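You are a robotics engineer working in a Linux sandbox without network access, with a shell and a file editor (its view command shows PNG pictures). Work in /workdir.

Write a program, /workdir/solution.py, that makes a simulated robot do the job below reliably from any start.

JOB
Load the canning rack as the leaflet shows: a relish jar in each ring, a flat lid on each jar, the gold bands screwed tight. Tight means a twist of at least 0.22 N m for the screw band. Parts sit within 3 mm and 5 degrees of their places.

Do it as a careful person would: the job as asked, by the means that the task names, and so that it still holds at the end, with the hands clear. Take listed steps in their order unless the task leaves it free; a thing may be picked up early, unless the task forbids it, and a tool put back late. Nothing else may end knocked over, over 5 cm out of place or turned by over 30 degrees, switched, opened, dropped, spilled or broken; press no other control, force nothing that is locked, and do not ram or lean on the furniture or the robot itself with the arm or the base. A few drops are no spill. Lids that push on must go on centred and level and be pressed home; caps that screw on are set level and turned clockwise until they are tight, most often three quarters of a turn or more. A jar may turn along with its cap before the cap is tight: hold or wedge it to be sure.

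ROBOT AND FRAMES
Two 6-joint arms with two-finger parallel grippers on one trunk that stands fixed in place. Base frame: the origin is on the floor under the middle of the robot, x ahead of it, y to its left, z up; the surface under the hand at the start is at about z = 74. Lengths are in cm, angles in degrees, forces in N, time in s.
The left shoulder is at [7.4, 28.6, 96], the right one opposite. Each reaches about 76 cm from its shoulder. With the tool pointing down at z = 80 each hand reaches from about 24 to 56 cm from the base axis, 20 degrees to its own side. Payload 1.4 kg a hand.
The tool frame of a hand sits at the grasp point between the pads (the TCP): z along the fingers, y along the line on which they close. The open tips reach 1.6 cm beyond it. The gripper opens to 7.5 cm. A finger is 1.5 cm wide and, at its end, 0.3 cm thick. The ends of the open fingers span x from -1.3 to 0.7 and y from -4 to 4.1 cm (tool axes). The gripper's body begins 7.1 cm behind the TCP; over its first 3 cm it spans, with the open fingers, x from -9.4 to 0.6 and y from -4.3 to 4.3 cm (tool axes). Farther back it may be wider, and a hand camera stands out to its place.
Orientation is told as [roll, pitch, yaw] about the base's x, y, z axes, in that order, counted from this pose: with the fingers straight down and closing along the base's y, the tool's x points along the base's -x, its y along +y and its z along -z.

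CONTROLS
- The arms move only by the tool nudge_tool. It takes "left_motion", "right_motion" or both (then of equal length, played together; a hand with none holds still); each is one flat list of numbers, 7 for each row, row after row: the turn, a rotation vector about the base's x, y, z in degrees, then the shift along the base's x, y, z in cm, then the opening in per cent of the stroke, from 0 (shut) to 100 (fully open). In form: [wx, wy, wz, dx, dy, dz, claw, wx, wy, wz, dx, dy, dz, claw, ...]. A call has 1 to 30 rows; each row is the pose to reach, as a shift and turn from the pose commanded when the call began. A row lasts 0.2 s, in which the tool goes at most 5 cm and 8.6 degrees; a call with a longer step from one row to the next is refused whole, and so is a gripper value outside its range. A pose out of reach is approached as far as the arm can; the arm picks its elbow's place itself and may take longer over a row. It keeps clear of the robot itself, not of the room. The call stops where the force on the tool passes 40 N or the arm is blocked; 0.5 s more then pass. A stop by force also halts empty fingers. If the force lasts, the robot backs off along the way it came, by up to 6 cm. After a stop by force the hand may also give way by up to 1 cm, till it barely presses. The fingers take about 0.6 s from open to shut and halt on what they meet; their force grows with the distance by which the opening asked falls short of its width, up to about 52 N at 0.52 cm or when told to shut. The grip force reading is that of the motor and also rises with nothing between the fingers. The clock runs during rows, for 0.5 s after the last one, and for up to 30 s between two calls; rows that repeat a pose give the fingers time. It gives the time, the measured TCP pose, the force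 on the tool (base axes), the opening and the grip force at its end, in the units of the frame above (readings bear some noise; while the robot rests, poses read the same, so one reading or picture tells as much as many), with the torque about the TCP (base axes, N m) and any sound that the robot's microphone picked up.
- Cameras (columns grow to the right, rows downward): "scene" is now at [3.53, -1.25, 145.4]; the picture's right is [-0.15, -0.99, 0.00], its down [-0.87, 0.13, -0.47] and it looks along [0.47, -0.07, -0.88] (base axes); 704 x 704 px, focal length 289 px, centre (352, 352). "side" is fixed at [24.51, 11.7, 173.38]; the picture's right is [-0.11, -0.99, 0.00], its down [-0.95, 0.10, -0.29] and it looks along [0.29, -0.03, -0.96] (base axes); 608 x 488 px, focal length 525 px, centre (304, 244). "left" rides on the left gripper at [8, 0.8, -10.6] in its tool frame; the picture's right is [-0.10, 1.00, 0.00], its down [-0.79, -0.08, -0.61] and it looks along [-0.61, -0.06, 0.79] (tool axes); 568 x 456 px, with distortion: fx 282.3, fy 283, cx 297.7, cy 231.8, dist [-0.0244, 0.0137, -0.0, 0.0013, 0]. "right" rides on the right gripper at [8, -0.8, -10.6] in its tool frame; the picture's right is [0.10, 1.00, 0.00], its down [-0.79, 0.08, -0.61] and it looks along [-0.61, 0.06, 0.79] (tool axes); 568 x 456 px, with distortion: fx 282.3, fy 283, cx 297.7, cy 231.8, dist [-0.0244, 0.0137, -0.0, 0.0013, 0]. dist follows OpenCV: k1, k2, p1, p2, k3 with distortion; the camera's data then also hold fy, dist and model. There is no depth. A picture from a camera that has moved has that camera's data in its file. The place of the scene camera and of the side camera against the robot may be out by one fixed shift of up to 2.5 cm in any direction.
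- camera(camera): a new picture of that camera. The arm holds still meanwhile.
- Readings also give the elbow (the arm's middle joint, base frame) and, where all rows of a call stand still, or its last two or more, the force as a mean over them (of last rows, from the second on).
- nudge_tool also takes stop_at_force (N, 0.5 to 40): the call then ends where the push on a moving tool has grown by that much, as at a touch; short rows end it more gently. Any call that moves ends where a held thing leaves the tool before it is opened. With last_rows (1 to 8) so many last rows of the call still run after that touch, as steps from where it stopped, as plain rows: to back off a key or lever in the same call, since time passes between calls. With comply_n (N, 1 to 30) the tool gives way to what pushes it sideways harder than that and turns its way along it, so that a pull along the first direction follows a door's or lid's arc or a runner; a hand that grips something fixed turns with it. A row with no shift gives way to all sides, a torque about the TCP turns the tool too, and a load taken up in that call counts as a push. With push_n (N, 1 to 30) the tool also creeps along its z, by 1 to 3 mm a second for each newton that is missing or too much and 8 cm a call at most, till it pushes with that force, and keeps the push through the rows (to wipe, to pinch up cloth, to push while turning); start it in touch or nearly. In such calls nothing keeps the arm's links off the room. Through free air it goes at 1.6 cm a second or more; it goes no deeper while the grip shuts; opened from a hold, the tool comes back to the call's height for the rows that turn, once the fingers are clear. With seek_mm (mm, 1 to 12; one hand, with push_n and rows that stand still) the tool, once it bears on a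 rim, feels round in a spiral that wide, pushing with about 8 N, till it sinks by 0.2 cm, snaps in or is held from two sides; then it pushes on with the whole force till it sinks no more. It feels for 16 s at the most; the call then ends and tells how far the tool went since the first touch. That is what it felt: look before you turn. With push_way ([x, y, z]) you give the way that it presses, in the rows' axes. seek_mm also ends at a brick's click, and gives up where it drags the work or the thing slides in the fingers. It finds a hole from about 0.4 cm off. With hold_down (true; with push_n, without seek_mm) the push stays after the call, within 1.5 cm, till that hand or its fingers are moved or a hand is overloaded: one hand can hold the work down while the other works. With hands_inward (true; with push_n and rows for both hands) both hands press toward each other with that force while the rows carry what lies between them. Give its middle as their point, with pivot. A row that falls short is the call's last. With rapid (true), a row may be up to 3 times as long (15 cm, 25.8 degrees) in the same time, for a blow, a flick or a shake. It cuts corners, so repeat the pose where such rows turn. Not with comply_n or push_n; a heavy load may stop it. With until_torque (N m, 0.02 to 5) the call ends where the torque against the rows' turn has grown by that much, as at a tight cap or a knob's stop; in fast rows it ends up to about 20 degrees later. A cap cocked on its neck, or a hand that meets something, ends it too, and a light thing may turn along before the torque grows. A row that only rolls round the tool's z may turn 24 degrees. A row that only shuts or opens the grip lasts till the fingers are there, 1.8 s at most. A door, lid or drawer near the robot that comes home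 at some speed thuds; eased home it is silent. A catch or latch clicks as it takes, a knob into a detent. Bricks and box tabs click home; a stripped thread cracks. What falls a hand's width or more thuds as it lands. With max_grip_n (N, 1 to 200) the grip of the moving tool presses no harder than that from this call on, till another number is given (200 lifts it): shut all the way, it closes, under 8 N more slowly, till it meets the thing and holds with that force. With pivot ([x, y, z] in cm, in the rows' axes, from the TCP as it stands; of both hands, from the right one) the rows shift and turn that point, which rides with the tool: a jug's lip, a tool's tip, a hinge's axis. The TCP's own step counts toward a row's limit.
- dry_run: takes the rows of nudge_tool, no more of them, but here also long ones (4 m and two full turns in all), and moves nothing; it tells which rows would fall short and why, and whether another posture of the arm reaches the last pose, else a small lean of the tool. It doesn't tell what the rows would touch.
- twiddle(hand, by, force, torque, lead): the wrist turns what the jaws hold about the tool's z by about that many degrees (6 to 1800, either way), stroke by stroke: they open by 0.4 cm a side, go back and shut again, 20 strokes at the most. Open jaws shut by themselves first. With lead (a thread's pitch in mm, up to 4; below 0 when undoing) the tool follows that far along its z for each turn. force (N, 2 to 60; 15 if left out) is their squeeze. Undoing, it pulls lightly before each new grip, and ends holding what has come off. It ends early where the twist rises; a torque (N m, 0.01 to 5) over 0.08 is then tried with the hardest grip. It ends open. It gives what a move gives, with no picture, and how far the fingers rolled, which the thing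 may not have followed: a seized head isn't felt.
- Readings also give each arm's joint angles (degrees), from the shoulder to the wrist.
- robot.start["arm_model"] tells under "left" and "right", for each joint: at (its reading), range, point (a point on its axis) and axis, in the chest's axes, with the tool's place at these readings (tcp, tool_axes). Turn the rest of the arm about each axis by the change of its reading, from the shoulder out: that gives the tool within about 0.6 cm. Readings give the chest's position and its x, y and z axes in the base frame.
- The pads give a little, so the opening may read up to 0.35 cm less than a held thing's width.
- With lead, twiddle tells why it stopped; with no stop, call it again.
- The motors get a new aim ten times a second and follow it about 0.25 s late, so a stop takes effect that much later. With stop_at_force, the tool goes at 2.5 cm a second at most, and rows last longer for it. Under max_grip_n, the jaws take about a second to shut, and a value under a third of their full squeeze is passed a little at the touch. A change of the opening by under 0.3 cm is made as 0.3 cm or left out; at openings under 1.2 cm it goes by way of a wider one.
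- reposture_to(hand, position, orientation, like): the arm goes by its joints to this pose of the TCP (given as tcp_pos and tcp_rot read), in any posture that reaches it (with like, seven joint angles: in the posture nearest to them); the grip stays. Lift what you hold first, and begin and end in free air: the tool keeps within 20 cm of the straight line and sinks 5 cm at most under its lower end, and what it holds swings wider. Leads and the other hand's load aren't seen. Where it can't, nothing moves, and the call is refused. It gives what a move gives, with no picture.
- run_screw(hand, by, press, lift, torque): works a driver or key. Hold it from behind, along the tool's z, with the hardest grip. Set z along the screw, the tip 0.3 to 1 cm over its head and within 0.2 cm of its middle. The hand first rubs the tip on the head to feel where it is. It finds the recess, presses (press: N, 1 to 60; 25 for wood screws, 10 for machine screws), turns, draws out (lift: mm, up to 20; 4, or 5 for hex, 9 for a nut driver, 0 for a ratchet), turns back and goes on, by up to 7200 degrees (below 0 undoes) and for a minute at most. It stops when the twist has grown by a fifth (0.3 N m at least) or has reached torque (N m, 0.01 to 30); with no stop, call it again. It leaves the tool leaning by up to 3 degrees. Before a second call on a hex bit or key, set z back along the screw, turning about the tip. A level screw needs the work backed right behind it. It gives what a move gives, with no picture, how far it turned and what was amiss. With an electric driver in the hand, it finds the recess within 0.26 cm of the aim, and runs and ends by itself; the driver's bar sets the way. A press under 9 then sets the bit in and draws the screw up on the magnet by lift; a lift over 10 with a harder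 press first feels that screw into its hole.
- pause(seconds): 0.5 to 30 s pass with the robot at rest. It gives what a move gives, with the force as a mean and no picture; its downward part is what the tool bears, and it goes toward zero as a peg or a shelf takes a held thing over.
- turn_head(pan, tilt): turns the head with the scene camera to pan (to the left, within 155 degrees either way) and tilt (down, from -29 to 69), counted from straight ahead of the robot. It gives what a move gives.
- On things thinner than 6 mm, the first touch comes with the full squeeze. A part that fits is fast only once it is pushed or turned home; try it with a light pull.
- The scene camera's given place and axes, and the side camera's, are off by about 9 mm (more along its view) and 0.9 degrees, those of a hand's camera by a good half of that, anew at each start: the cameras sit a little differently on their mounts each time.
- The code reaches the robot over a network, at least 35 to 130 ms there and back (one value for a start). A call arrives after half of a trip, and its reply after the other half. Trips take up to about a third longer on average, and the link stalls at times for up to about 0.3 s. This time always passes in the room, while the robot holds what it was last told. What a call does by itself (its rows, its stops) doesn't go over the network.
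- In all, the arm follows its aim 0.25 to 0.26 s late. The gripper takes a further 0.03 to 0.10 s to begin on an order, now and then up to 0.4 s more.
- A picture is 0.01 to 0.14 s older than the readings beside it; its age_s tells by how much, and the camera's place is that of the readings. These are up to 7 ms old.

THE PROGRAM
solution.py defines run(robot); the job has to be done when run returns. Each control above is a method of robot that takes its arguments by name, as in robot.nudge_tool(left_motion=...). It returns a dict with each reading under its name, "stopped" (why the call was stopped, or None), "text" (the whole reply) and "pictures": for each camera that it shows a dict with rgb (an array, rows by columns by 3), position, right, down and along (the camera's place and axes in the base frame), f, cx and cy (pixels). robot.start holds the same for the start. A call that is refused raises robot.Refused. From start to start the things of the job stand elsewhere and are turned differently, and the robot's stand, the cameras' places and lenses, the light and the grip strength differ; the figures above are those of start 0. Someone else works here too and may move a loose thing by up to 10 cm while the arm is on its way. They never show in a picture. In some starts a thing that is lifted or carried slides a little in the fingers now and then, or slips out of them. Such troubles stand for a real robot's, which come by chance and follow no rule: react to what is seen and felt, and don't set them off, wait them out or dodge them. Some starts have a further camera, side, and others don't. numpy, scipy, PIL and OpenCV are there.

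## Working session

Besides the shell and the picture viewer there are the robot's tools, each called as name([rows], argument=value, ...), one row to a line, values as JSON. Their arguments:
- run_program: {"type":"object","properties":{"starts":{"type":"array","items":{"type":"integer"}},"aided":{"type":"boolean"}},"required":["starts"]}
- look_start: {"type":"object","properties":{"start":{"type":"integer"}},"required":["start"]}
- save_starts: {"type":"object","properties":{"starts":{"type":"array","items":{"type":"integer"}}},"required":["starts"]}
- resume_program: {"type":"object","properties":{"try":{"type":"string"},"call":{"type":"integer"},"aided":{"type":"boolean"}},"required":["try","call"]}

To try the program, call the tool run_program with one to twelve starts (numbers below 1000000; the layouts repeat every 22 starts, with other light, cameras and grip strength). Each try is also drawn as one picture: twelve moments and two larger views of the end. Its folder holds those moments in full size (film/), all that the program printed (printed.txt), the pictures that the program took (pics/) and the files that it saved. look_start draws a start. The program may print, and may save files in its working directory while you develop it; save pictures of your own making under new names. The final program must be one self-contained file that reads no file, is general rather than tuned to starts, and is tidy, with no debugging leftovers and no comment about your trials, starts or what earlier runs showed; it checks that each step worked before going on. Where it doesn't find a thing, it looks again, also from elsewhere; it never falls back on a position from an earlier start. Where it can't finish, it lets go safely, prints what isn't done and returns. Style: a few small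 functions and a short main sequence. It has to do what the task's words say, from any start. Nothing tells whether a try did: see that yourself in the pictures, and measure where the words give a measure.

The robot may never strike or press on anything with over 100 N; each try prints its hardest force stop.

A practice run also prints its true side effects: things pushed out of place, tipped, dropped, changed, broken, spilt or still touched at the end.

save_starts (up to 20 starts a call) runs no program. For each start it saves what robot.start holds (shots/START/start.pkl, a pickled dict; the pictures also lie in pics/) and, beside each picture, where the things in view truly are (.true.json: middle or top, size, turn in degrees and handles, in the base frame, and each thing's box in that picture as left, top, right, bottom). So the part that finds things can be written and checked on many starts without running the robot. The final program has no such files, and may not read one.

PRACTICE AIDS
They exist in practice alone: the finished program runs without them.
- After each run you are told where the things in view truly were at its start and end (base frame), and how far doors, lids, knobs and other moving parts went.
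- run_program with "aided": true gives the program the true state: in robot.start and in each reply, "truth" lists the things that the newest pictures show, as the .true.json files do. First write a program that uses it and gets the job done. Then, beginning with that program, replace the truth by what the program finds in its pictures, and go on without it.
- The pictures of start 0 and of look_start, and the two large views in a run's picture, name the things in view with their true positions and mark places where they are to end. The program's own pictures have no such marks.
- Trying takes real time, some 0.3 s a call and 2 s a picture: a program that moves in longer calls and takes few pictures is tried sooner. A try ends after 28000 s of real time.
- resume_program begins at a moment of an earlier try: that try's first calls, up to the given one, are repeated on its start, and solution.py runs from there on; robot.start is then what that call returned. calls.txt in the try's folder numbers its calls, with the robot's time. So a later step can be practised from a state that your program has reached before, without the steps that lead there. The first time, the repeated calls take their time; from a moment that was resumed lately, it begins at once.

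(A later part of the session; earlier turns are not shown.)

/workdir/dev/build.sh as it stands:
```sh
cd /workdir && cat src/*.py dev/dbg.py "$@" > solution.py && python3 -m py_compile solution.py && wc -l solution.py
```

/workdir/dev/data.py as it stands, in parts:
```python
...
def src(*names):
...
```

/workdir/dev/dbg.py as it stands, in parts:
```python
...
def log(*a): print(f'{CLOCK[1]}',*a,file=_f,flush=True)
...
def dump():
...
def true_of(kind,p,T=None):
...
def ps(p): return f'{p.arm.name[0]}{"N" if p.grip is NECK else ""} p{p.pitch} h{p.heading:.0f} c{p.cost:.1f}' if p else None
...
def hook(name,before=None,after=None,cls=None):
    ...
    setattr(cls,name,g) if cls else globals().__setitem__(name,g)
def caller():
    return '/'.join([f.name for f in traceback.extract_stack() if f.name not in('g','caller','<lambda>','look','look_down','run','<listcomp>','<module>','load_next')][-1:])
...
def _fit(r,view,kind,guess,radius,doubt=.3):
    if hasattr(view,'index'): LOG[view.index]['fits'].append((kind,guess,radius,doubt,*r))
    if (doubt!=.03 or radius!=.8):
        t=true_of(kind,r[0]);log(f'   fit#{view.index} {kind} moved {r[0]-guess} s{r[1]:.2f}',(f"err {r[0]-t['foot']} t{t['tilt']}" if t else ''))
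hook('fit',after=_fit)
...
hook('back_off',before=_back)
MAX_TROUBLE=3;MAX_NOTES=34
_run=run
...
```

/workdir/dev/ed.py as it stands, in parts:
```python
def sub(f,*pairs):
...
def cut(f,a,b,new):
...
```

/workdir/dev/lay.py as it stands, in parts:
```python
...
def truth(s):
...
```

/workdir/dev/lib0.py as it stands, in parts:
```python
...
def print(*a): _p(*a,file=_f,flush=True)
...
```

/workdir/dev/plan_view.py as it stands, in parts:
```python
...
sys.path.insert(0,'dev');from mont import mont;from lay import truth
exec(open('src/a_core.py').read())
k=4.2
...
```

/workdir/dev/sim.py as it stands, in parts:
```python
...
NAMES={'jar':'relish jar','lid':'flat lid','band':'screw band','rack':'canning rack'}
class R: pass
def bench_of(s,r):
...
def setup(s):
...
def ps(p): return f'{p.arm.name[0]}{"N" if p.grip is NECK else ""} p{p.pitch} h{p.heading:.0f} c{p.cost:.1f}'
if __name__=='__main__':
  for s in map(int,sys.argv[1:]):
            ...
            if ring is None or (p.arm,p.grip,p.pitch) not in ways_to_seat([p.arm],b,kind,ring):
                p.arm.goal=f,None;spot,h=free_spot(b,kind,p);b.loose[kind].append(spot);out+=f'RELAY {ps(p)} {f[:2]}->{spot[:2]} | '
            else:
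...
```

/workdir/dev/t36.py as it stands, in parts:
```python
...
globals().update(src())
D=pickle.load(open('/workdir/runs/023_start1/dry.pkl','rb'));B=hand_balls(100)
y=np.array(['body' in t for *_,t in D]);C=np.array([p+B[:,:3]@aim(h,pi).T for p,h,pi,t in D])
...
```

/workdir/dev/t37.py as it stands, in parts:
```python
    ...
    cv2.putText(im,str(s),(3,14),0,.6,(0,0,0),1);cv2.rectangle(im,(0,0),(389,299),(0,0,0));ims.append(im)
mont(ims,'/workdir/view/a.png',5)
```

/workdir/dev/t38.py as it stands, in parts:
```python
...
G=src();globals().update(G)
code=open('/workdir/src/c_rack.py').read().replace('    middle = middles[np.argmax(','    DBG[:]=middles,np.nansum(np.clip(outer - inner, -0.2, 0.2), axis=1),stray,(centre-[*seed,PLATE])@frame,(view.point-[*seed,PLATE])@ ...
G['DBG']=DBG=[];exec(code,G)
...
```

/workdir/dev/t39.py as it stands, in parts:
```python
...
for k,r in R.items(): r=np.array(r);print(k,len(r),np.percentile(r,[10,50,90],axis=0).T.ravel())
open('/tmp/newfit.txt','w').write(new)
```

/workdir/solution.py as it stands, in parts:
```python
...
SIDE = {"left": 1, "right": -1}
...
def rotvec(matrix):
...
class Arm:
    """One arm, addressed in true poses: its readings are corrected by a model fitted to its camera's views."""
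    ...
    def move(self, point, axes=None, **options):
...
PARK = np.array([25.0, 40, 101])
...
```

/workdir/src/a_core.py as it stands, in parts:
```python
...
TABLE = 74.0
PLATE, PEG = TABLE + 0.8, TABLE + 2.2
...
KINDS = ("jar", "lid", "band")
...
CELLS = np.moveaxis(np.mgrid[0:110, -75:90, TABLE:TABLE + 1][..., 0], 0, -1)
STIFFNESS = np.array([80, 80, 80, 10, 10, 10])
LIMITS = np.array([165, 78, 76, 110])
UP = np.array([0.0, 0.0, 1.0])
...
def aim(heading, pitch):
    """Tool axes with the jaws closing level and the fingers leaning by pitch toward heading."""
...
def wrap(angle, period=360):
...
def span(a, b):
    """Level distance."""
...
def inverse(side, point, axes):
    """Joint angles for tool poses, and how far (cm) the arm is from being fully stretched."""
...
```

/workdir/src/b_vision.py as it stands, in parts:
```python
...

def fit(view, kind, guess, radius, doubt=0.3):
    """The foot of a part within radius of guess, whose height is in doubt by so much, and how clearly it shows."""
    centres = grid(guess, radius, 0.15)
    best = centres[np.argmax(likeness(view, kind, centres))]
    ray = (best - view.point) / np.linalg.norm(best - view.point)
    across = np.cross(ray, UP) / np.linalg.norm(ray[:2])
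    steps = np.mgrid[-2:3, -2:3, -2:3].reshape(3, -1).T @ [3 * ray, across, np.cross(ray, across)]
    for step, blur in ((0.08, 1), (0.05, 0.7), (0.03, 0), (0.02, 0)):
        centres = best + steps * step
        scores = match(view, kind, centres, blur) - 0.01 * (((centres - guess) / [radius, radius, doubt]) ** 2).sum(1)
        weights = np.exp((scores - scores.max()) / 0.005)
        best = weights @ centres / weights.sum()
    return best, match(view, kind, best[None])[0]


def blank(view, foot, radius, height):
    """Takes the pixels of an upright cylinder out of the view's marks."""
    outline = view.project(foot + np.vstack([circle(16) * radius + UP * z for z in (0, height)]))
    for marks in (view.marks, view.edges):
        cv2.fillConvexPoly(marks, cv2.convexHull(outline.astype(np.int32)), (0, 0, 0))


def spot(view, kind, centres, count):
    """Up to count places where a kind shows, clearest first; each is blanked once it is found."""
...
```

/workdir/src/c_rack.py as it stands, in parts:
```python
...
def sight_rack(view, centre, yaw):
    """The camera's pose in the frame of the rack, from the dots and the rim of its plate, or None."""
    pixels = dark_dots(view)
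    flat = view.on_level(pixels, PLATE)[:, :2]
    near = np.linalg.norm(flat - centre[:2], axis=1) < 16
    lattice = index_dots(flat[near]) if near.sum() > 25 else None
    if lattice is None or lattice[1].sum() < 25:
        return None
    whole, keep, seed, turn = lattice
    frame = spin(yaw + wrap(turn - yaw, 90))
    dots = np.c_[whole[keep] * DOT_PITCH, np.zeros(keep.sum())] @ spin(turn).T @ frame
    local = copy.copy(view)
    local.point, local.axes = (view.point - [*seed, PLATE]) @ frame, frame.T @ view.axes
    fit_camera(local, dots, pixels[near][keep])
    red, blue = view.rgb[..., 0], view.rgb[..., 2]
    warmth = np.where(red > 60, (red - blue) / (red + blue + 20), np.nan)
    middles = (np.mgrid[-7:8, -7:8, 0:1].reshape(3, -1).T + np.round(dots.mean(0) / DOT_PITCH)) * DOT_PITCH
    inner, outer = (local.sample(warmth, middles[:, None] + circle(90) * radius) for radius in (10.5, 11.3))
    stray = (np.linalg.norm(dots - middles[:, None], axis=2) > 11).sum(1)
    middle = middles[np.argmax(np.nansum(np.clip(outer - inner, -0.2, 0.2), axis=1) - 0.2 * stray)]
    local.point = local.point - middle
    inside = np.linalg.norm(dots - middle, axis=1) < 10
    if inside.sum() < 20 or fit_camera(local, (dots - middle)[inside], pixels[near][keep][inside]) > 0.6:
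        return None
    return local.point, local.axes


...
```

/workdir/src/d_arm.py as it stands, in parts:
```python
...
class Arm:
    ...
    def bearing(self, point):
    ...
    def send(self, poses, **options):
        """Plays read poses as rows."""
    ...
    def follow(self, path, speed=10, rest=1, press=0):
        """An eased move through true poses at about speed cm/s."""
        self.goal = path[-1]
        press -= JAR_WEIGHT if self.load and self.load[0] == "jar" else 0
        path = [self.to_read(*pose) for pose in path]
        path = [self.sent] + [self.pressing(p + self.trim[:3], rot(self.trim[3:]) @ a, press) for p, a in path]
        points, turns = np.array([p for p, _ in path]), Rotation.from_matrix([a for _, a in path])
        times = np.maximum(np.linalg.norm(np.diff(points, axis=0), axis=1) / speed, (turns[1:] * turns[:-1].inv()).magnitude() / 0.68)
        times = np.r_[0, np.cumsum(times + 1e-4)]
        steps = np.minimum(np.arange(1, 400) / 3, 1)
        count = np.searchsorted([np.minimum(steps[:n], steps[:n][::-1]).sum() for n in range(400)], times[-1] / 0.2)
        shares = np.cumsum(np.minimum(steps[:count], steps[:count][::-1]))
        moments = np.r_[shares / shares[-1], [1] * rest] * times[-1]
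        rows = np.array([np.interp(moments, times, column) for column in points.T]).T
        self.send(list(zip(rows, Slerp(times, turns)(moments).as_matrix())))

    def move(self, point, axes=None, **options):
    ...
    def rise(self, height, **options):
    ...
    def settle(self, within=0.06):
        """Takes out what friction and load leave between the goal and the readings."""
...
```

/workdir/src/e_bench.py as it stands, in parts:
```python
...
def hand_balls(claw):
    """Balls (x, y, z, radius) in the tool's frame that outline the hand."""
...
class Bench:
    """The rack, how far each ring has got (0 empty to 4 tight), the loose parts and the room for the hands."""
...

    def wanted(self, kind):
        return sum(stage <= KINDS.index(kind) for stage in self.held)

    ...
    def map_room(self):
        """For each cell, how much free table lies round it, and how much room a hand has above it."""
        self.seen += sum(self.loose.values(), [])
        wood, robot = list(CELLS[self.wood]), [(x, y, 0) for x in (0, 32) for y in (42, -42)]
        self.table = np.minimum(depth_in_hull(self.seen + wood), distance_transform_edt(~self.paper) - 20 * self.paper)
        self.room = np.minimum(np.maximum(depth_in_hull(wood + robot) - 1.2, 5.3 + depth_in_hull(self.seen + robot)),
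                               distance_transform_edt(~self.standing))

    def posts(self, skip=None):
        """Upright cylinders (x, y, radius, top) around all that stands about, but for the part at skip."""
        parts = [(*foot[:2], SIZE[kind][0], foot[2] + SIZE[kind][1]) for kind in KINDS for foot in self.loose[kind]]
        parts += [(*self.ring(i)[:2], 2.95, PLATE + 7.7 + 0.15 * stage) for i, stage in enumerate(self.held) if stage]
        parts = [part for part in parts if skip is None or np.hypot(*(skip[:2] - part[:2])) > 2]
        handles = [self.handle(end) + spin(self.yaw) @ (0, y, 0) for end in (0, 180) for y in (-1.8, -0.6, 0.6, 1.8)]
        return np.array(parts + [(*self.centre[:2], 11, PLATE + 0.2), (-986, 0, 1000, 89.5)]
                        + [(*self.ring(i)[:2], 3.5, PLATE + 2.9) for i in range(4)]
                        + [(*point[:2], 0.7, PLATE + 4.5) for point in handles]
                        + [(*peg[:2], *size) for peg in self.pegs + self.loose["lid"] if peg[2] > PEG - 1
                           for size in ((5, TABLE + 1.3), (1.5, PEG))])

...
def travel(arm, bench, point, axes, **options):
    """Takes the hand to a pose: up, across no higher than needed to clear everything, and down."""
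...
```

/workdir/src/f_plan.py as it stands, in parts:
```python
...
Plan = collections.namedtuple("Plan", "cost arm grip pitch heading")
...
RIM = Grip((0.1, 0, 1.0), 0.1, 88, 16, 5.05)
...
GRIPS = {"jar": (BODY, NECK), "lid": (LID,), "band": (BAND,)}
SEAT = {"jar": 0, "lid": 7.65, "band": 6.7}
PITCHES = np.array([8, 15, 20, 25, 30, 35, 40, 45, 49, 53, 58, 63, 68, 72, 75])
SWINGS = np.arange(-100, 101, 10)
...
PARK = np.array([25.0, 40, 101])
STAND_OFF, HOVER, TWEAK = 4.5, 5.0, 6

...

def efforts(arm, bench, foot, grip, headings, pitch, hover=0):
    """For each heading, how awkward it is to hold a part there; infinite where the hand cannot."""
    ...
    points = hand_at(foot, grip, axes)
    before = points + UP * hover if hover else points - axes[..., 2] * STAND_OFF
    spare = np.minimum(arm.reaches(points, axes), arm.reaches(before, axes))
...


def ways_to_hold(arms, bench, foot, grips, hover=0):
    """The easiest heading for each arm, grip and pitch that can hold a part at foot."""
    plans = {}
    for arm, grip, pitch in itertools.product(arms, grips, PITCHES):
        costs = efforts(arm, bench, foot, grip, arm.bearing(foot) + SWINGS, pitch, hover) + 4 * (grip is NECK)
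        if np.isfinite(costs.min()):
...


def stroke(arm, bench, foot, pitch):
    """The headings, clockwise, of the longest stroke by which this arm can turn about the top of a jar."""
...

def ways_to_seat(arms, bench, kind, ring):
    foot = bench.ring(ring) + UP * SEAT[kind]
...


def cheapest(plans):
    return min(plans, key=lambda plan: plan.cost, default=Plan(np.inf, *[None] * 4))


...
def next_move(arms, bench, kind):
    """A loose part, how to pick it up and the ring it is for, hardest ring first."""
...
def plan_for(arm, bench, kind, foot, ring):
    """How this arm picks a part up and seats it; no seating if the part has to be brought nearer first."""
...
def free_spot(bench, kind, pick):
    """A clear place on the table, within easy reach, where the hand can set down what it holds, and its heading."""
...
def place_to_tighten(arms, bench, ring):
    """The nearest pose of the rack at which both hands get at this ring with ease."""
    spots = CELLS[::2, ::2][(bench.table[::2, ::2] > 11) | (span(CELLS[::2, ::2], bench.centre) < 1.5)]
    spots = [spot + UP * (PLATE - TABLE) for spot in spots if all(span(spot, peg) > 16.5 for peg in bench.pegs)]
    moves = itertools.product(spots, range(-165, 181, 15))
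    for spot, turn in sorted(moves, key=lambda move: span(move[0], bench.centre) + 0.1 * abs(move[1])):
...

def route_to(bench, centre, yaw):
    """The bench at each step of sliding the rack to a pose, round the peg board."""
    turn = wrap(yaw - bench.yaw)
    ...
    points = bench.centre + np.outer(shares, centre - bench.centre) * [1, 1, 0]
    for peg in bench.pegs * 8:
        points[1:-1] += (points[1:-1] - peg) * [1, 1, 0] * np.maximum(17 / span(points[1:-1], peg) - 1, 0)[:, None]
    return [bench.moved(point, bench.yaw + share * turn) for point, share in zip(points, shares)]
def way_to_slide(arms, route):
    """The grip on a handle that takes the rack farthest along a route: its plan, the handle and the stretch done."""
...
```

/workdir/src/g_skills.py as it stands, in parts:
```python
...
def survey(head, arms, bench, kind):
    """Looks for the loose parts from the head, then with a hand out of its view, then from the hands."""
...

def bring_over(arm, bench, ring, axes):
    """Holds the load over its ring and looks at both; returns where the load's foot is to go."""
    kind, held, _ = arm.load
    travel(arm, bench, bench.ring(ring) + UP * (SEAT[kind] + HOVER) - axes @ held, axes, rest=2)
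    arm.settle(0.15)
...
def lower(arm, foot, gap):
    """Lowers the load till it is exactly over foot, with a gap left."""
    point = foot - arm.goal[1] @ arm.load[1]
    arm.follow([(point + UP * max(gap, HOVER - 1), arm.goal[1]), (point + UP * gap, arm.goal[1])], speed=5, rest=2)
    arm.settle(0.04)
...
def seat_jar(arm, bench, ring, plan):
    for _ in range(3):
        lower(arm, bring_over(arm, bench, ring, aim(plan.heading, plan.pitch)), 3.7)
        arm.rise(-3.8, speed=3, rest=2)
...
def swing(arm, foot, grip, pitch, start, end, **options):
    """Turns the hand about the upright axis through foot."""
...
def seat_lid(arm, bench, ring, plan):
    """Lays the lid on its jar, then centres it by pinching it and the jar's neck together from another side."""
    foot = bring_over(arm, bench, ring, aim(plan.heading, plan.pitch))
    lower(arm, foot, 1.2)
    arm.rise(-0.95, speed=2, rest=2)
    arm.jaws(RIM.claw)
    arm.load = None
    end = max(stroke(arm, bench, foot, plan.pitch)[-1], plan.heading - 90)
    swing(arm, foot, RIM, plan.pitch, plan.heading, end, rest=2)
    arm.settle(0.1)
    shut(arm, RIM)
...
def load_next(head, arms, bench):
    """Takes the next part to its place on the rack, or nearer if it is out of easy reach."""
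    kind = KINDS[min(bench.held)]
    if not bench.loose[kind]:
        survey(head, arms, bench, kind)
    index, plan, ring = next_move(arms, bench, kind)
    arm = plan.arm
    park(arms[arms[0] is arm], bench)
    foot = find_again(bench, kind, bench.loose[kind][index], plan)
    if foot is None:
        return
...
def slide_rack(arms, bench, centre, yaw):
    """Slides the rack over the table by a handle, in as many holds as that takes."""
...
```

```bash
cd /workdir/dev; python3 - <<'E'
from ed import *
cut('src/b_vision.py','def fit(view','def blank',open('/tmp/newfit.txt').read())
sub('src/c_rack.py','''    middle = middles[np.argmax(np.nansum(np.clip(outer - inner, -0.2, 0.2), axis=1) - 0.2 * stray)]
''','''    foreseen = span(middles, local.point + local.axes @ view.axes.T @ (centre - view.point)) < 0.7
    middle = middles[np.argmax(np.nansum(np.clip(outer - inner, -0.2, 0.2), axis=1) - 0.2 * stray + 1.5 * foreseen)]
''')
sub('src/e_bench.py','''[(*self.centre[:2], 11, PLATE + 0.2), (-986, 0, 1000, 89.5)]''','''ROBOT_BASE + [(*self.centre[:2], 11, PLATE + 0.2)]''')
sub('src/a_core.py','''STIFFNESS =''','''ROBOT_BASE = [(-986, 0, 1000, 89.5), (-983, 0, 1000, 86)]
STIFFNESS =''')
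sub('src/d_arm.py','''        self.send(list(zip(rows, Slerp(times, turns)(moments).as_matrix())))
''','''        turns = Slerp(times, turns)(moments).as_matrix()
        outward = (rows - self.shoulder) / np.linalg.norm(rows - self.shoulder, axis=1, keepdims=True)
        self.send(list(zip(rows + outward * np.minimum(inverse(self.side, rows, turns)[1] - 0.25, 0)[:, None], turns)))
''')
cut('src/f_plan.py','def ways_to_seat','def cheapest','''def hover(kind, pitch):
    """How high a part is held over its place for the camera to see both."""
    return 7 if kind != "jar" and pitch < 35 else 5


def ways_to_seat(arms, bench, kind, ring):
    """For each arm and pitch, how to bring a part to a ring; lids and bands come at the start of a stroke."""
    foot, grip, plans = bench.ring(ring) + UP * SEAT[kind], GRIPS[kind][0], {}
    for arm, pitch in itertools.product(arms, PITCHES[(PITCHES <= 45) & (PITCHES >= (8 if kind == "jar" else 20))]):
        headings = arm.bearing(foot) + SWINGS if kind == "jar" else np.array(stroke(arm, bench, foot, pitch))
        if len(headings) > 6:
            costs = efforts(arm, bench, foot, grip, headings, pitch, hover(kind, pitch))
            costs += 0 if kind == "jar" else 500 / (headings - headings[-1] + 1)
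            if np.isfinite(costs.min()):
                plans[arm, grip, pitch] = Plan(costs.min(), arm, grip, pitch, headings[np.argmin(costs)])
    return plans


''')
sub('src/f_plan.py','''STAND_OFF, HOVER, TWEAK = 4.5, 5.0, 6''','''STAND_OFF, TWEAK = 4.5, 6''',
'''def efforts(arm, bench, foot, grip, headings, pitch, hover=0):''','''def efforts(arm, bench, foot, grip, headings, pitch, drop=0):''',
'''points + UP * hover if hover else''','''points + UP * drop if drop else''',
'''def ways_to_hold(arms, bench, foot, grips, hover=0):''','''def ways_to_hold(arms, bench, foot, grips):''',
'''SWINGS, pitch, hover) + 4''','''SWINGS, pitch) + 4''',
'''    spots = [spot + UP * (PLATE - TABLE) for spot in spots if all(span(spot, peg) > 16.5 for peg in bench.pegs)]
''','''    spots = [spot + UP * (PLATE - TABLE) for spot in spots if all(span(spot, part) > 16.5 for part in bench.about())]
''','''for peg in bench.pegs * 8:
        points[1:-1] += (points[1:-1] - peg) * [1, 1, 0] * np.maximum(17 / span(points[1:-1], peg) - 1, 0)[:, None]''','''for part in bench.about() * 8:
        points[1:-1] += (points[1:-1] - part) * [1, 1, 0] * np.maximum(17 / span(points[1:-1], part) - 1, 0)[:, None]''',
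'to a pose, round the peg board.','to a pose, round what stands about.')
sub('src/e_bench.py','''    def wanted(self, kind):''','''    def about(self):
        return sum(self.loose.values(), self.pegs)

    def wanted(self, kind):''','''self.seen += sum(self.loose.values(), [])''','''self.seen += self.about()''')
sub('src/g_skills.py','''def bring_over(arm, bench, ring, axes):''','''def bring_over(arm, bench, ring, plan):''',
'''    kind, held, _ = arm.load
    travel(arm, bench, bench.ring(ring) + UP * (SEAT[kind] + HOVER) - axes @ held, axes, rest=2)''','''    (kind, held, _), axes = arm.load, aim(plan.heading, plan.pitch)
    travel(arm, bench, bench.ring(ring) + UP * (SEAT[kind] + hover(kind, plan.pitch)) - axes @ held, axes, rest=2)''',
'''max(gap, HOVER - 1)''','''max(gap, 4)''',
'''lower(arm, bring_over(arm, bench, ring, aim(plan.heading, plan.pitch)), 3.7)''','''lower(arm, bring_over(arm, bench, ring, plan), 3.7)''',
'''    foot = bring_over(arm, bench, ring, aim(plan.heading, plan.pitch))
    lower(arm, foot, 1.2)''','''    foot = bring_over(arm, bench, ring, plan)
    lower(arm, foot, 1.2)''',
'''    swing(arm, foot, RIM, plan.pitch, plan.heading, end, rest=2)
    arm.settle(0.1)''','''    swing(arm, foot + UP * 1.5, RIM, plan.pitch, plan.heading, end)
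    arm.rise(-1.5, speed=4, rest=2)
    arm.settle(0.1)''',
'''    foot = bring_over(arm, bench, ring, aim(plan.heading, plan.pitch))
    start, *_, end = stroke(arm, bench, foot, plan.pitch)
''','''    start, end = plan.heading, stroke(arm, bench, bench.ring(ring) + UP * SEAT["band"], plan.pitch)[-1]
    foot = bring_over(arm, bench, ring, plan)
''','''    foot = bring_over(arm, bench, ring, plan)
    lower(arm, foot, 1.2)''','''    end = max(stroke(arm, bench, bench.ring(ring) + UP * SEAT["lid"], plan.pitch)[-1], plan.heading - 90)
    foot = bring_over(arm, bench, ring, plan)
    lower(arm, foot, 1.2)''','''    end = max(stroke(arm, bench, foot, plan.pitch)[-1], plan.heading - 90)
''','',
'''    kind = KINDS[min(bench.held)]
    if not bench.loose[kind]:
        survey(head, arms, bench, kind)
''','''    kind = KINDS[min(bench.held)]
    if not bench.loose[kind]:
        survey(head, arms, bench, kind)
    reaches = [min(span(bench.ring(ring), arm.shoulder) for arm in arms) for ring in range(4)]
    if bench.held == [1, 1, 1, 1] and max(reaches) > 58 and not bench.home:
        bench.home = bench.centre, bench.yaw
        return slide_rack(arms, bench, *place_to_tighten(arms, bench, np.argmax(reaches)))
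''')
sub('dev/dbg.py',"MAX_TROUBLE=3;MAX_NOTES=34","""MAX_TROUBLE=4;MAX_NOTES=40;SAVED={}
def _save(*a):
    h,arms,b=STATE['head'],STATE['arms'],STATE['bench']
    SAVED[CLOCK[1]]=pickle.dumps((h.error,[{k:v for k,v in a.__dict__.items() if k not in('robot','reply','sightings','load')} for a in arms],b.__dict__));pickle.dump(SAVED,open('states.pkl','wb'));log('STEP',b.held)
hook('load_next',before=_save);hook('tighten_next',before=_save)""","""t=true_of(kind,r[0]);log(""","""t=true_of(kind,r[0]);caller2()!='find_load' and log(""","def caller():","""def caller2(): return [f.name for f in traceback.extract_stack() if f.name not in('g','caller2','_fit','<genexpr>')][-1]
def caller():""")
open('resume.py','w').write('''import sys,pickle,base64,zlib,subprocess
run,call=sys.argv[1],int(sys.argv[2]);S=pickle.load(open(f'/workdir/runs/{run}/states.pkl','rb'));print(list(S))
open('/tmp/res.py','w').write(f"""
import base64,zlib
def prepare(head,arms):
    head.error,A,B=pickle.loads(zlib.decompress(base64.b64decode({base64.b64encode(zlib.compress(S[call]))!r})))
    for a,d in zip(arms,A): a.__dict__.update(d)
    b=Bench.__new__(Bench);b.__dict__.update(B);CLOCK[1]={call};STATE.update(bench=b,head=head,arms=arms);return b
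"""+''.join(open(f).read() for f in sys.argv[3:]))
subprocess.run('sh /workdir/dev/build.sh /tmp/res.py',shell=True)
''')
E
cat > sim.py.new <<'E'
if __name__=='__main__':
  for s in map(int,sys.argv[1:]):
    arms,b=setup(s);t0=time.time();print('==',s,[len(v) for v in b.loose.values()]);pegs=b.pegs;b.pegs=[]
    for kind in KINDS:
        out=''
        reaches = [min(span(b.ring(ring), arm.shoulder) for arm in arms) for ring in range(4)]
        if kind=='lid' and max(reaches)>58:
            try: p,end,R=way_to_slide(arms,route_to(b,*place_to_tighten(arms,b,np.argmax(reaches))));b=R[-1];out+=f'[{ps(p)} {R[0].centre[:2]} -> {b.centre[:2]},{b.yaw-R[0].yaw:.0f}] '
            except Trouble as e: out+=str(e)
        for _ in range(8):
            if not b.loose[kind]: break
            try:
                i,p,ring=next_move(arms,b,kind)
                f=b.loose[kind].pop(i);p,q=plan_for(p.arm,b,kind,f,ring)
                if kind=='lid': b.pegs.append(f)
                if q is None:
                    p.arm.goal=f,None;spot,h=free_spot(b,kind,p);b.loose[kind].append(spot);out+=f'RELAY {ps(p)} {f[:2]}->{spot[:2]} | '
                else:
                    b.held[ring]+=1;out+=f'{ps(p)} > c{q.cost:.1f}'+(f" s{q.heading-stroke(p.arm,b,b.ring(ring)+UP*SEAT[kind],p.pitch)[-1]:.0f}" if kind!='jar' else '')+' | '
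            except Trouble as e: out+=str(e).upper();b.loose[kind]=[];break
        b.held=[KINDS.index(kind)+1]*4
        print('  ',kind,out)
E
python3 - <<'E'
s=open('sim.py').read();open('sim.py','w').write(s[:s.index("if __name__")]+open('sim.py.new').read())
E
rm sim.py.new; (python3 sim.py 0 1 2 3 4 5 6 7 8 9 10 > /tmp/a.txt 2>&1 &  python3 sim.py 11 12 13 14 15 16 17 18 19 20 21 > /tmp/b.txt 2>&1; wait); cat /tmp/a.txt /tmp/b.txt | sed 's/ h-\?[0-9]*//g'
```

```text
== 0 [4, 4, 4]
   jar l p45 c1.2 > c6.0 | l p25 c0.2 > c4.5 | l p40 c1.0 > c5.3 | RELAY lN p68 c6.5 [76.9 13. ]->[57. 18.] | l p20 c0.0 > c3.5 | 
   lid [r p33 c-56.8 [57.5  0.4] -> [48.  1.],-15] r p35 c1.2 > c6.2 s100 | l p25 c1.3 > c4.5 s140 | r p20 c1.4 > c4.0 s155 | l p20 c1.2 > c3.9 s160 | 
   band r p40 c1.0 > c5.9 s115 | r p40 c1.0 > c6.4 s100 | r p20 c0.0 > c4.0 s155 | r p20 c0.4 > c4.2 s145 | 
Traceback (most recent call last):
  File "/workdir/dev/sim.py", line 25, in <module>
    arms,b=setup(s);t0=time.time();print('==',s,[len(v) for v in b.loose.values()]);pegs=b.pegs;b.pegs=[]
           ~~~~~^^^
  File "/workdir/dev/sim.py", line 13, in setup
    r=R();r.start=pickle.load(open(f'/workdir/shots/{s}/start.pkl','rb'));arms=[Arm(r,'left'),Arm(r,'right')]
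TypeError: 'list' object is not callable
== 11 [4, 4, 4]
   jar l p35 c0.8 > c4.7 | l p40 c1.4 > c5.1 | l p45 c1.2 > c5.3 | RELAY lN p68 c6.5 [73.5  4.1]->[57. 18.] | l p20 c0.0 > c3.5 | 
   lid [r p33 c-26.5 [50.5 -0.2] -> [48. -1.],15] l p40 c1.2 > c5.9 s115 | r p20 c0.7 > c4.7 s120 | l p25 c1.5 > c4.3 s155 | NO FREE PLACE FOR THE LID
   band l p40 c1.0 > c5.9 s115 | r p20 c0.0 > c4.5 s130 | r p30 c0.5 > c5.4 s115 | r p20 c0.0 > c3.9 s165 | 
Traceback (most recent call last):
  File "/workdir/dev/sim.py", line 25, in <module>
    arms,b=setup(s);t0=time.time();print('==',s,[len(v) for v in b.loose.values()]);pegs=b.pegs;b.pegs=[]
           ~~~~~^^^
  File "/workdir/dev/sim.py", line 13, in setup
    r=R();r.start=pickle.load(open(f'/workdir/shots/{s}/start.pkl','rb'));arms=[Arm(r,'left'),Arm(r,'right')]
TypeError: 'list' object is not callable
```

```bash
cd /workdir/dev; sed -i 's/^class R: pass/class Rob: pass/; s/r=R();/r=Rob();/' sim.py;  (python3 sim.py 1 2 3 4 5 6 7 8 9 10 > /tmp/a.txt 2>&1 &  python3 sim.py 12 13 14 15 16 17 18 19 20 21 > /tmp/b.txt 2>&1; wait); cat /tmp/a.txt /tmp/b.txt | sed 's/ h-\?[0-9]*//g'
```

```text
== 1 [4, 4, 4]
   jar l p20 c0.0 > c3.5 | l p25 c0.2 > c3.9 | l p30 c1.5 > c4.3 | l p40 c1.7 > c5.1 | 
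   lid l p20 c1.7 > c3.9 s165 | l p20 c2.6 > c3.9 s175 | l p20 c0.9 > c3.8 s180 | r p20 c0.6 > c4.0 s155 | 
   band l p20 c0.3 > c3.9 s165 | l p40 c1.0 > c4.9 s175 | r p35 c0.8 > c5.5 s120 | r p30 c0.8 > c4.5 s155 | 
== 2 [4, 4, 4]
   jar r p25 c0.2 > c3.9 | l p20 c0.0 > c3.5 | l p20 c0.0 > c3.5 | l p20 c0.1 > c3.5 | 
   lid r p35 c1.6 > c5.8 s110 | l p30 c1.3 > c5.2 s120 | r p20 c1.0 > c4.1 s145 | l p40 c2.3 > c5.0 s165 | 
   band r p35 c0.8 > c5.8 s110 | r p45 c1.5 > c7.5 s85 | r p20 c0.0 > c4.0 s155 | r p30 c0.9 > c5.4 s115 | 
== 3 [3, 4, 4]
   jar l p20 c0.0 > c3.5 | l p25 c0.6 > c4.4 | RELAY l p58 c6.2 [53.1 70.2]->[45. 66.] | l p20 c1.5 > c3.6 | 
   lid l p20 c2.8 > c3.8 s180 | l p20 c1.7 > c3.8 s180 | NO FREE PLACE FOR THE LID
   band l p20 c0.0 > c3.8 s180 | l p20 c0.0 > c3.8 s180 | l p20 c0.0 > c3.8 s180 | l p20 c1.1 > c3.8 s180 | 
== 4 [4, 4, 4]
   jar l p20 c0.0 > c3.5 | l p20 c0.0 > c3.5 | l p20 c0.1 > c3.5 | l p25 c0.7 > c3.9 | 
   lid l p20 c1.2 > c3.9 s165 | l p20 c0.6 > c3.9 s175 | l p20 c4.1 > c3.8 s180 | r p20 c4.3 > c3.9 s160 | 
   band l p20 c0.2 > c3.9 s165 | l p30 c1.4 > c4.4 s175 | r p35 c0.8 > c5.1 s135 | r p40 c1.1 > c6.5 s110 | 
== 5 [4, 4, 4]
   jar r p40 c1.0 > c5.1 | l p35 c0.9 > c4.7 | l p45 c3.3 > c5.3 | RELAY lN p68 c6.4 [76. 12.]->[57. 15.] | l p20 c0.0 > c3.5 | 
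   lid [r p33 c-66.4 [55.1 -1.9] -> [50. -3.],-45] l p40 c1.4 > c6.3 s105 | r p30 c1.3 > c5.4 s115 | l p20 c1.2 > c4.3 s135 | NO FREE PLACE FOR THE LID
   band l p40 c1.0 > c6.3 s105 | r p30 c0.5 > c5.3 s120 | r p25 c0.2 > c4.8 s125 | r p25 c0.4 > c4.2 s165 | 
== 6 [4, 4, 4]
   jar l p30 c0.5 > c4.3 | l p30 c0.9 > c4.3 | r p45 c2.5 > c5.3 | RELAY lN p68 c6.4 [75.1  9. ]->[57. 18.] | l p20 c0.0 > c3.5 | 
   lid l p40 c1.7 > c6.3 s105 | r p20 c1.5 > c4.3 s135 | l p25 c1.0 > c4.3 s150 | NO HAND CAN GET AT A LID
   band r p35 c0.8 > c6.3 s100 | r p20 c0.0 > c4.1 s145 | r p30 c0.5 > c5.4 s115 | r p20 c0.6 > c3.9 s165 | 
== 7 [4, 4, 4]
   jar l p20 c0.0 > c3.5 | l p25 c0.6 > c3.9 | l p40 c1.4 > c5.1 | l p30 c7.1 > c4.3 | 
   lid l p20 c0.8 > c3.8 s180 | l p20 c0.4 > c3.8 s180 | l p20 c2.8 > c3.8 s180 | l p20 c2.2 > c3.8 s180 | 
   band l p20 c0.0 > c3.8 s180 | l p20 c0.0 > c3.8 s180 | l p30 c0.9 > c4.4 s175 | l p20 c1.9 > c3.8 s180 | 
== 8 [4, 4, 4]
   jar l p25 c0.2 > c4.5 | l p20 c0.0 > c3.9 | l p30 c1.1 > c4.3 | RELAY l p58 c3.5 [76.1 24.9]->[57. 21.] | l p20 c0.0 > c3.5 | 
   lid l p35 c1.1 > c6.4 s100 | r p30 c1.5 > c5.2 s120 | l p20 c0.4 > c4.1 s145 | l p45 c7.1 > c5.3 s160 | 
   band l p40 c1.0 > c6.0 s110 | r p25 c0.2 > c5.4 s110 | r p45 c1.2 > c8.5 s75 | r p25 c0.2 > c4.9 s125 | 
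== 9 [4, 4, 4]
   jar l p20 c0.0 > c3.5 | l p20 c0.0 > c3.5 | l p20 c0.2 > c3.5 | l p20 c0.2 > c3.5 | 
   lid r p30 c1.3 > c4.9 s135 | l p30 c1.1 > c4.5 s155 | r p20 c0.8 > c3.9 s165 | r p25 c1.9 > c4.6 s135 | 
   band r p25 c0.2 > c4.8 s125 | l p25 c0.9 > c4.2 s160 | r p30 c0.5 > c4.4 s170 | r p35 c0.8 > c4.9 s150 | 
== 10 [4, 4, 4]
   jar l p40 c1.6 > c5.1 | l p45 c1.6 > c5.3 | RELAY l p58 c3.2 [75.6 14.1]->[57. 21.] | l p20 c0.0 > c3.5 | RELAY lN p68 c7.2 [79.6 23.7]->[57. 21.] | l p20 c0.0 > c3.5 | 
   lid [r p33 c-46.5 [54.2  3.5] -> [50.  3.],-30] r p40 c1.4 > c6.3 s105 | l p35 c1.4 > c5.3 s130 | r p20 c1.4 > c4.3 s135 | l p40 c6.3 > c5.0 s165 | 
   band r p35 c0.8 > c6.4 s95 | l p30 c0.5 > c5.3 s120 | r p20 c0.0 > c4.1 s145 | l p25 c0.6 > c4.2 s165 | 
== 12 [4, 4, 4]
   jar l p20 c0.0 > c3.5 | l p20 c0.0 > c3.5 | l p45 c1.9 > c5.3 | NO HAND CAN GET AT A JAR
   lid l p25 c0.9 > c4.8 s130 | r p20 c0.9 > c4.3 s135 | l p20 c0.7 > c3.9 s170 | NO FREE PLACE FOR THE LID
   band l p25 c0.4 > c4.7 s130 | r p20 c0.4 > c4.2 s140 | r p35 c0.9 > c5.8 s110 | r p35 c1.6 > c4.7 s165 | 
== 13 [4, 4, 4]
   jar l p20 c0.0 > c3.5 | l p20 c0.0 > c3.5 | l p20 c0.0 > c3.5 | l p35 c1.5 > c4.8 | 
   lid l p30 c1.6 > c4.4 s165 | l p20 c3.5 > c3.9 s175 | l p20 c1.1 > c3.8 s180 | r p20 c1.3 > c3.9 s170 | 
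   band r p20 c0.0 > c4.1 s145 | r p35 c0.8 > c5.8 s110 | r p20 c0.0 > c4.8 s120 | r p35 c1.0 > c5.9 s120 | 
== 14 [4, 4, 4]
   jar l p35 c0.8 > c4.7 | l p25 c0.2 > c4.0 | l p25 c0.6 > c3.9 | l p45 c1.7 > c5.3 | 
   lid [r p33 c-26.2 [53.3  5.5] -> [50.  7.],0] l p40 c1.9 > c5.9 s115 | l p25 c1.2 > c5.3 s110 | r p25 c1.3 > c4.8 s125 | l p45 c4.5 > c5.2 s165 | 
   band l p40 c1.0 > c5.9 s115 | l p35 c1.1 > c5.1 s140 | r p25 c0.2 > c4.7 s130 | r p40 c1.0 > c6.3 s105 | 
== 15 [4, 4, 4]
   jar l p30 c0.5 > c4.3 | l p35 c0.8 > c4.7 | RELAY l p58 c2.4 [73.5 15.6]->[57. 18.] | l p30 c0.5 > c4.3 | RELAY r p58 c6.5 [71.3 -5.4]->[ 57. -21.] | r p20 c0.0 > c3.5 | 
   lid r p25 c0.7 > c5.1 s115 | l p20 c1.1 > c4.2 s140 | r p20 c1.8 > c3.9 s170 | l p45 c6.3 > c5.4 s155 | 
   band r p25 c0.2 > c4.8 s125 | r p20 c0.0 > c4.3 s135 | r p20 c0.0 > c3.9 s170 | r p20 c0.1 > c3.9 s175 | 
== 16 [4, 4, 4]
   jar l p45 c1.4 > c6.1 | l p30 c1.2 > c4.3 | RELAY lN p68 c7.3 [78.7 18.8]->[57. 21.] | l p40 c1.0 > c5.1 | RELAY lN p68 c7.3 [76.6  7.7]->[57. 18.] | l p20 c0.0 > c3.5 | 
   lid [l p33 c-46.2 [55.6 -2.4] -> [50.  1.],-30] r p35 c1.8 > c5.8 s110 | l p35 c1.6 > c5.7 s115 | r p20 c1.2 > c4.1 s145 | l p20 c2.2 > c4.0 s155 | 
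   band r p35 c0.8 > c5.8 s110 | l p40 c1.1 > c5.6 s130 | r p20 c0.0 > c4.0 s155 | r p30 c0.5 > c5.4 s115 | 
== 17 [4, 4, 4]
   jar l p30 c0.5 > c4.3 | l p25 c0.9 > c3.9 | l p45 c1.9 > c5.3 | RELAY l p58 c4.5 [72.1  3.7]->[57. 18.] | l p20 c0.0 > c3.5 | 
   lid l p40 c1.4 > c6.3 s105 | r p20 c1.0 > c4.3 s135 | l p20 c0.4 > c4.1 s145 | NO HAND CAN GET AT A LID
   band l p35 c0.8 > c6.4 s95 | r p20 c0.0 > c4.2 s140 | r p35 c0.8 > c6.4 s95 | r p20 c0.0 > c4.0 s155 | 
== 18 [4, 4, 4]
   jar l p20 c0.0 > c3.5 | l p20 c0.2 > c3.5 | l p20 c0.2 > c3.5 | RELAY l p58 c5.6 [62.2 36.1]->[54. 33.] | l p20 c0.0 > c3.5 | 
   lid l p30 c1.0 > c5.1 s125 | l p35 c1.1 > c4.9 s155 | r p40 c1.6 > c6.3 s105 | r p45 c1.9 > c10.9 s65 | 
   band l p25 c0.2 > c5.1 s115 | l p40 c1.1 > c5.1 s155 | r p40 c1.0 > c6.3 s105 | r p45 c1.7 > c10.9 s65 | 
== 19 [4, 4, 4]
   jar l p35 c0.8 > c4.8 | l p40 c1.0 > c5.1 | l p40 c1.7 > c5.1 | RELAY l p58 c2.1 [71.5 14.8]->[57. 15.] | l p20 c0.0 > c3.5 | 
   lid r p35 c2.0 > c5.7 s115 | l p25 c1.3 > c4.8 s125 | r p20 c1.1 > c3.9 s160 | NO FREE PLACE FOR THE LID
   band r p35 c0.8 > c5.7 s115 | r p25 c0.2 > c5.4 s105 | r p20 c0.0 > c3.9 s160 | r p20 c0.0 > c3.9 s170 | 
== 20 [4, 4, 4]
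   jar l p35 c0.8 > c4.8 | l p30 c0.5 > c4.3 | l p35 c0.8 > c4.7 | RELAY l p58 c3.0 [75.2 15.7]->[57. 24.] | l p20 c0.0 > c3.5 | 
   lid [r p33 c-66.4 [55.5  8.1] -> [50. 11.],-45] l p35 c1.2 > c5.7 s115 | l p25 c1.2 > c4.8 s125 | l p20 c0.9 > c4.0 s155 | l p20 c0.8 > c3.9 s170 | 
   band l p35 c0.8 > c5.5 s120 | l p40 c2.1 > c5.3 s145 | r p30 c0.5 > c5.4 s115 | RELAY r p49 c5.9 [68.8 -3.4]->[54. -9.] | l p35 c1.0 > c4.6 s175 | 
== 21 [4, 4, 4]
   jar l p20 c0.0 > c3.5 | l p25 c1.1 > c4.3 | l p40 c1.7 > c5.2 | l p45 c6.6 > c6.1 | 
   lid l p20 c0.6 > c3.8 s180 | l p20 c1.3 > c3.8 s180 | l p20 c3.9 > c3.8 s180 | l p35 c2.1 > c4.6 s175 | 
   band l p20 c0.0 > c7.0 s75 | r p20 c0.0 > c6.2 s90 | l p20 c0.1 > c3.8 s180 | RELAY r p49 c5.6 [66.  -2.7]->[51. -3.] | l p25 c0.2 > c4.1 s180 | 
```

```bash
cd /workdir; cat > dev/x_dry.py <<'E'

import pickle
def run(robot):
    arms=[Arm(robot,n) for n in SIDE]
    for arm in arms: arm.move(PARK*[1,arm.side,1],aim(0,10),speed=18)
    out=[];rng=np.random.default_rng(int(robot.start['left_tcp_pos'][0]*100))
    while len(out)<330:
        arm=arms[rng.integers(2)]
        p=np.array([rng.uniform(15,25),rng.uniform(-22,0),77.6]);h=arm.bearing(p)+rng.uniform(-105,105);pi=rng.uniform(-20,45);a=aim(h,pi)
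        if arm.reaches(p[None],a[None])[0]<.5: continue
        w=rotvec(a@arm.sent[1].T)
        t=robot.dry_run(**{arm.name+'_motion':[*w,*(np.array([33,p[1],100])-arm.sent[0]),84,*w,*(p+UP*20-arm.sent[0]),84,*w,*(p-arm.sent[0]),84]})['text']
        out.append((arm.side,p,h,pi,t))
    pickle.dump(out,open('dry.pkl','wb'))
E
cat src/*.py dev/x_dry.py > solution.py; cd dev; python3 - <<'E'
from lay import *
for s in range(22):
    T=truth(s)+(truth(s+22) if s<18 else []);print(s,min([t['centre'][:2] for t in T if t['name']=='flat lid']),min([t['centre'][:2] for t in T if t['name']=='relish jar']),end=' ; ')
E
```

```text
0 [23.8, -12.3] [38.2, 7.5] ; 1 [24.3, -18.1] [32.6, 30.0] ; 2 [29.3, -23.5] [29.3, 2.9] ; 3 [19.4, 13.4] [21.5, 41.7] ; 4 [22.9, -18.1] [32.1, 40.4] ; 5 [20.5, -12.9] [44.0, 12.4] ; 6 [18.5, -16.2] [60.5, 25.1] ; 7 [23.9, 7.9] [22.0, 44.0] ; 8 [21.4, -6.2] [40.7, 18.5] ; 9 [29.9, -24.1] [31.5, 33.2] ; 10 [22.3, -5.2] [59.6, 31.1] ; 11 [19.8, -16.3] [58.3, 22.0] ; 12 [19.8, -9.6] [53.8, 30.8] ; 13 [23.9, -19.7] [33.6, 42.1] ; 14 [28.7, -17.4] [32.0, 10.2] ; 15 [22.1, -21.4] [48.8, 15.0] ; 16 [23.4, -10.2] [57.4, 28.0] ; 17 [18.9, -10.2] [50.0, 24.1] ; 18 [32.7, -19.9] [28.2, 13.7] ; 19 [20.4, -16.6] [50.1, 15.9] ; 20 [26.3, -5.9] [44.8, 19.9] ; 21 [23.8, -1.1] [26.6, 48.9] ; 
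```

run_program(starts=[6,17], aided=true)

```text
start 6: the program ran to its end; ended at 36 s after 332 calls; force stops 0; side effects: none; picture: runs/025_start6/film.png
truly, at the start (base frame, cm): canning rack middle [47.6, -1.7, 76.6], turned -121.0 degrees; relish jar middle [60.5, 25.1, 77.9], turned -138.0 degrees; flat lid middle [24.7, -10.3, 76.4], turned -137.0 degrees; relish jar middle [69.2, -7.7, 77.9], turned 34.0 degrees; flat lid middle [18.5, -16.2, 76.4], turned -137.0 degrees; relish jar middle [61.2, 13.2, 77.9], turned -50.0 degrees; flat lid middle [30.5, -16.4, 76.4], turned -137.0 degrees; relish jar middle [75.1, 9.0, 77.9], turned 69.0 degrees; flat lid middle [24.2, -22.3, 76.4], turned -137.0 degrees; screw band middle [42.7, -25.7, 74.7], turned -125.0 degrees; screw band middle [28.2, -31.2, 74.7], turned -142.0 degrees; screw band middle [61.3, -15.7, 74.7], turned -48.0 degrees; screw band middle [43.4, -45.6, 74.7], turned -112.0 degrees; white pizza box lid flap middle [18.1, -35.0, 74.1], turned to 0.0 degrees (shut 90.0, open 0.0); peg board middle [24.5, -16.3, 75.1], turned -137.0 degrees; white pizza box right lid wing middle [17.9, -49.4, 74.1], turned to 0.0 degrees (shut 90.0, open 0.0)
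truly, at the end (base frame, cm): canning rack middle [47.6, -1.7, 76.6], turned -121.0 degrees; relish jar middle [60.5, 25.1, 77.9], turned -138.0 degrees; flat lid middle [24.7, -10.3, 76.4], turned -137.0 degrees; relish jar middle [69.2, -7.7, 77.9], turned 34.0 degrees; flat lid middle [18.5, -16.2, 76.4], turned -137.0 degrees; relish jar middle [61.2, 13.2, 77.9], turned -50.0 degrees; flat lid middle [30.5, -16.4, 76.4], turned -137.0 degrees; relish jar middle [75.1, 9.0, 77.9], turned 69.0 degrees; flat lid middle [24.2, -22.3, 76.4], turned -137.0 degrees; screw band middle [42.7, -25.7, 74.7], turned -125.0 degrees; screw band middle [28.2, -31.2, 74.7], turned -142.0 degrees; screw band middle [61.3, -15.7, 74.7], turned -48.0 degrees; screw band middle [43.4, -45.6, 74.7], turned -112.0 degrees; white pizza box lid flap middle [18.1, -35.0, 74.1], turned to 0.0 degrees (shut 90.0, open 0.0); white pizza box right lid wing middle [17.9, -49.4, 74.1], turned to 0.0 degrees (shut 90.0, open 0.0); white pizza box lid middle [10.6, -42.5, 74.1], turned to 0.0 degrees (shut 90.0, open 0.0)
truly, parts that move: white pizza box lid flap turns from 90 (shut) to 0 (open) degrees: 0 at the start, 0 to 0 on the way, 0 at the end; white pizza box right lid wing turns from 90 (shut) to 0 (open) degrees: 0 at the start, 0 to 0 on the way, 0 at the end; white pizza box lid turns from 90 (shut) to 0 (open) degrees: 0 at the start, 0 to 0 on the way, 0 at the end

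start 17: the program ran to its end; ended at 18 s after 332 calls; force stops 0; side effects: none; picture: runs/025_start17/film.png
truly, at the start (base frame, cm): canning rack middle [48.4, 1.1, 76.6], turned -135.0 degrees; relish jar middle [50.0, 24.1, 77.9], turned 87.0 degrees; flat lid middle [25.0, -4.1, 76.4], turned -135.0 degrees; relish jar middle [60.5, 27.9, 77.9], turned -68.0 degrees; flat lid middle [18.9, -10.2, 76.4], turned -135.0 degrees; relish jar middle [72.1, 3.7, 77.9], turned -169.0 degrees; flat lid middle [30.9, -10.1, 76.4], turned -135.0 degrees; relish jar middle [61.8, 14.7, 77.9], turned -38.0 degrees; flat lid middle [24.8, -16.2, 76.4], turned -135.0 degrees; screw band middle [34.6, -21.0, 74.7], turned -145.0 degrees; screw band middle [50.7, -20.3, 74.7], turned -9.0 degrees; screw band middle [44.0, -27.5, 74.7], turned -177.0 degrees; screw band middle [33.5, -32.3, 74.7], turned -33.0 degrees; peg board middle [24.9, -10.2, 75.1], turned -135.0 degrees; white pizza box lid flap middle [18.1, -27.9, 74.1], turned to 0.0 degrees (shut 90.0, open 0.0); white pizza box lid middle [10.6, -35.4, 74.1], turned to 0.0 degrees (shut 90.0, open 0.0)
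truly, at the end (base frame, cm): canning rack middle [48.4, 1.1, 76.6], turned -135.0 degrees; relish jar middle [50.0, 24.1, 77.9], turned 87.0 degrees; flat lid middle [25.0, -4.1, 76.4], turned -135.0 degrees; relish jar middle [60.5, 27.9, 77.9], turned -68.0 degrees; flat lid middle [18.9, -10.2, 76.4], turned -135.0 degrees; relish jar middle [72.1, 3.7, 77.9], turned -169.0 degrees; flat lid middle [30.9, -10.1, 76.4], turned -135.0 degrees; relish jar middle [61.8, 14.7, 77.9], turned -38.0 degrees; flat lid middle [24.8, -16.2, 76.4], turned -135.0 degrees; screw band middle [34.6, -21.0, 74.7], turned -145.0 degrees; screw band middle [50.7, -20.3, 74.7], turned -9.0 degrees; screw band middle [44.0, -27.5, 74.7], turned -177.0 degrees; screw band middle [33.5, -32.3, 74.7], turned -33.0 degrees; white pizza box right lid wing middle [17.9, -42.3, 74.1], turned to 0.0 degrees (shut 90.0, open 0.0); white pizza box lid flap middle [18.1, -27.9, 74.1], turned to 0.0 degrees (shut 90.0, open 0.0); white pizza box lid middle [10.6, -35.4, 74.1], turned to 0.0 degrees (shut 90.0, open 0.0)
truly, parts that move: white pizza box lid flap turns from 90 (shut) to 0 (open) degrees: 0 at the start, 0 to 0 on the way, 0 at the end; white pizza box lid turns from 90 (shut) to 0 (open) degrees: 0 at the start, 0 to 0 on the way, 0 at the end; white pizza box right lid wing turns from 90 (shut) to 0 (open) degrees: 0 at the start, 0 to 0 on the way, 0 at the end
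```

```bash
cd /workdir/dev; cat > t40.py <<'E'
from data import *
import re
globals().update(src())
D=sum([pickle.load(open(f'/workdir/runs/025_start{s}/dry.pkl','rb')) for s in(6,17)],[])+[(-1,*d) for d in pickle.load(open('/workdir/runs/023_start1/dry.pkl','rb'))];B=hand_balls(84)
D=[d for d in D if 'row 1' not in d[4] and 'row 2' not in d[4] or d[1][2]!=77.6]
y=np.array(['body' in d[4] for d in D]);C=np.array([p+B[:,:3]@aim(h,pi).T for s,p,h,pi,t in D]);print(len(D),y.sum())
res=[]
for X in np.arange(12,20,.5):
  for Z in np.arange(82,92,.5):
   for Z0 in(60,74,76,78,80,82):
    a,b=C[...,0]-X,np.maximum(C[...,2]-Z,Z0-C[...,2]);g=(np.where((a>0)&(b>0),np.hypot(a,b),np.maximum(a,b))-B[:,3]).min(1)
    res.append((int(((g<0)!=y).sum()),int(((g>0)&y).sum()),X,Z,Z0,g))
res.sort(key=lambda r:r[0])
for r in res[:6]: print(*r[:5])
import matplotlib;matplotlib.use('Agg');import matplotlib.pyplot as plt
f,A=plt.subplots(1,3,figsize=(18,6))
for a,(lo,hi) in zip(A,((16.5,19.5),(19.5,22),(22,25))):
    for d,b in zip(D,y):
        if d[1][2]==77.6 and lo<d[1][0]<hi: a.plot(wrap(d[2]),d[3],'rx' if b else 'go')
    a.set_title(f'{lo}-{hi}')
plt.savefig('/workdir/view/a.png',dpi=70)
E
python3 t40.py
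```

```text
510 320
15 10 17.0 85.0 80
15 10 17.0 85.0 82
16 10 17.0 85.0 78
17 10 17.0 85.0 60
17 10 17.0 85.0 74
17 10 17.0 85.0 76Traceback (most recent call last):
  File "/workdir/dev/t40.py", line 15, in <module>
    import matplotlib;matplotlib.use('Agg');import matplotlib.pyplot as plt
    ^^^^^^^^^^^^^^^^^
ModuleNotFoundError: No module named 'matplotlib'
```

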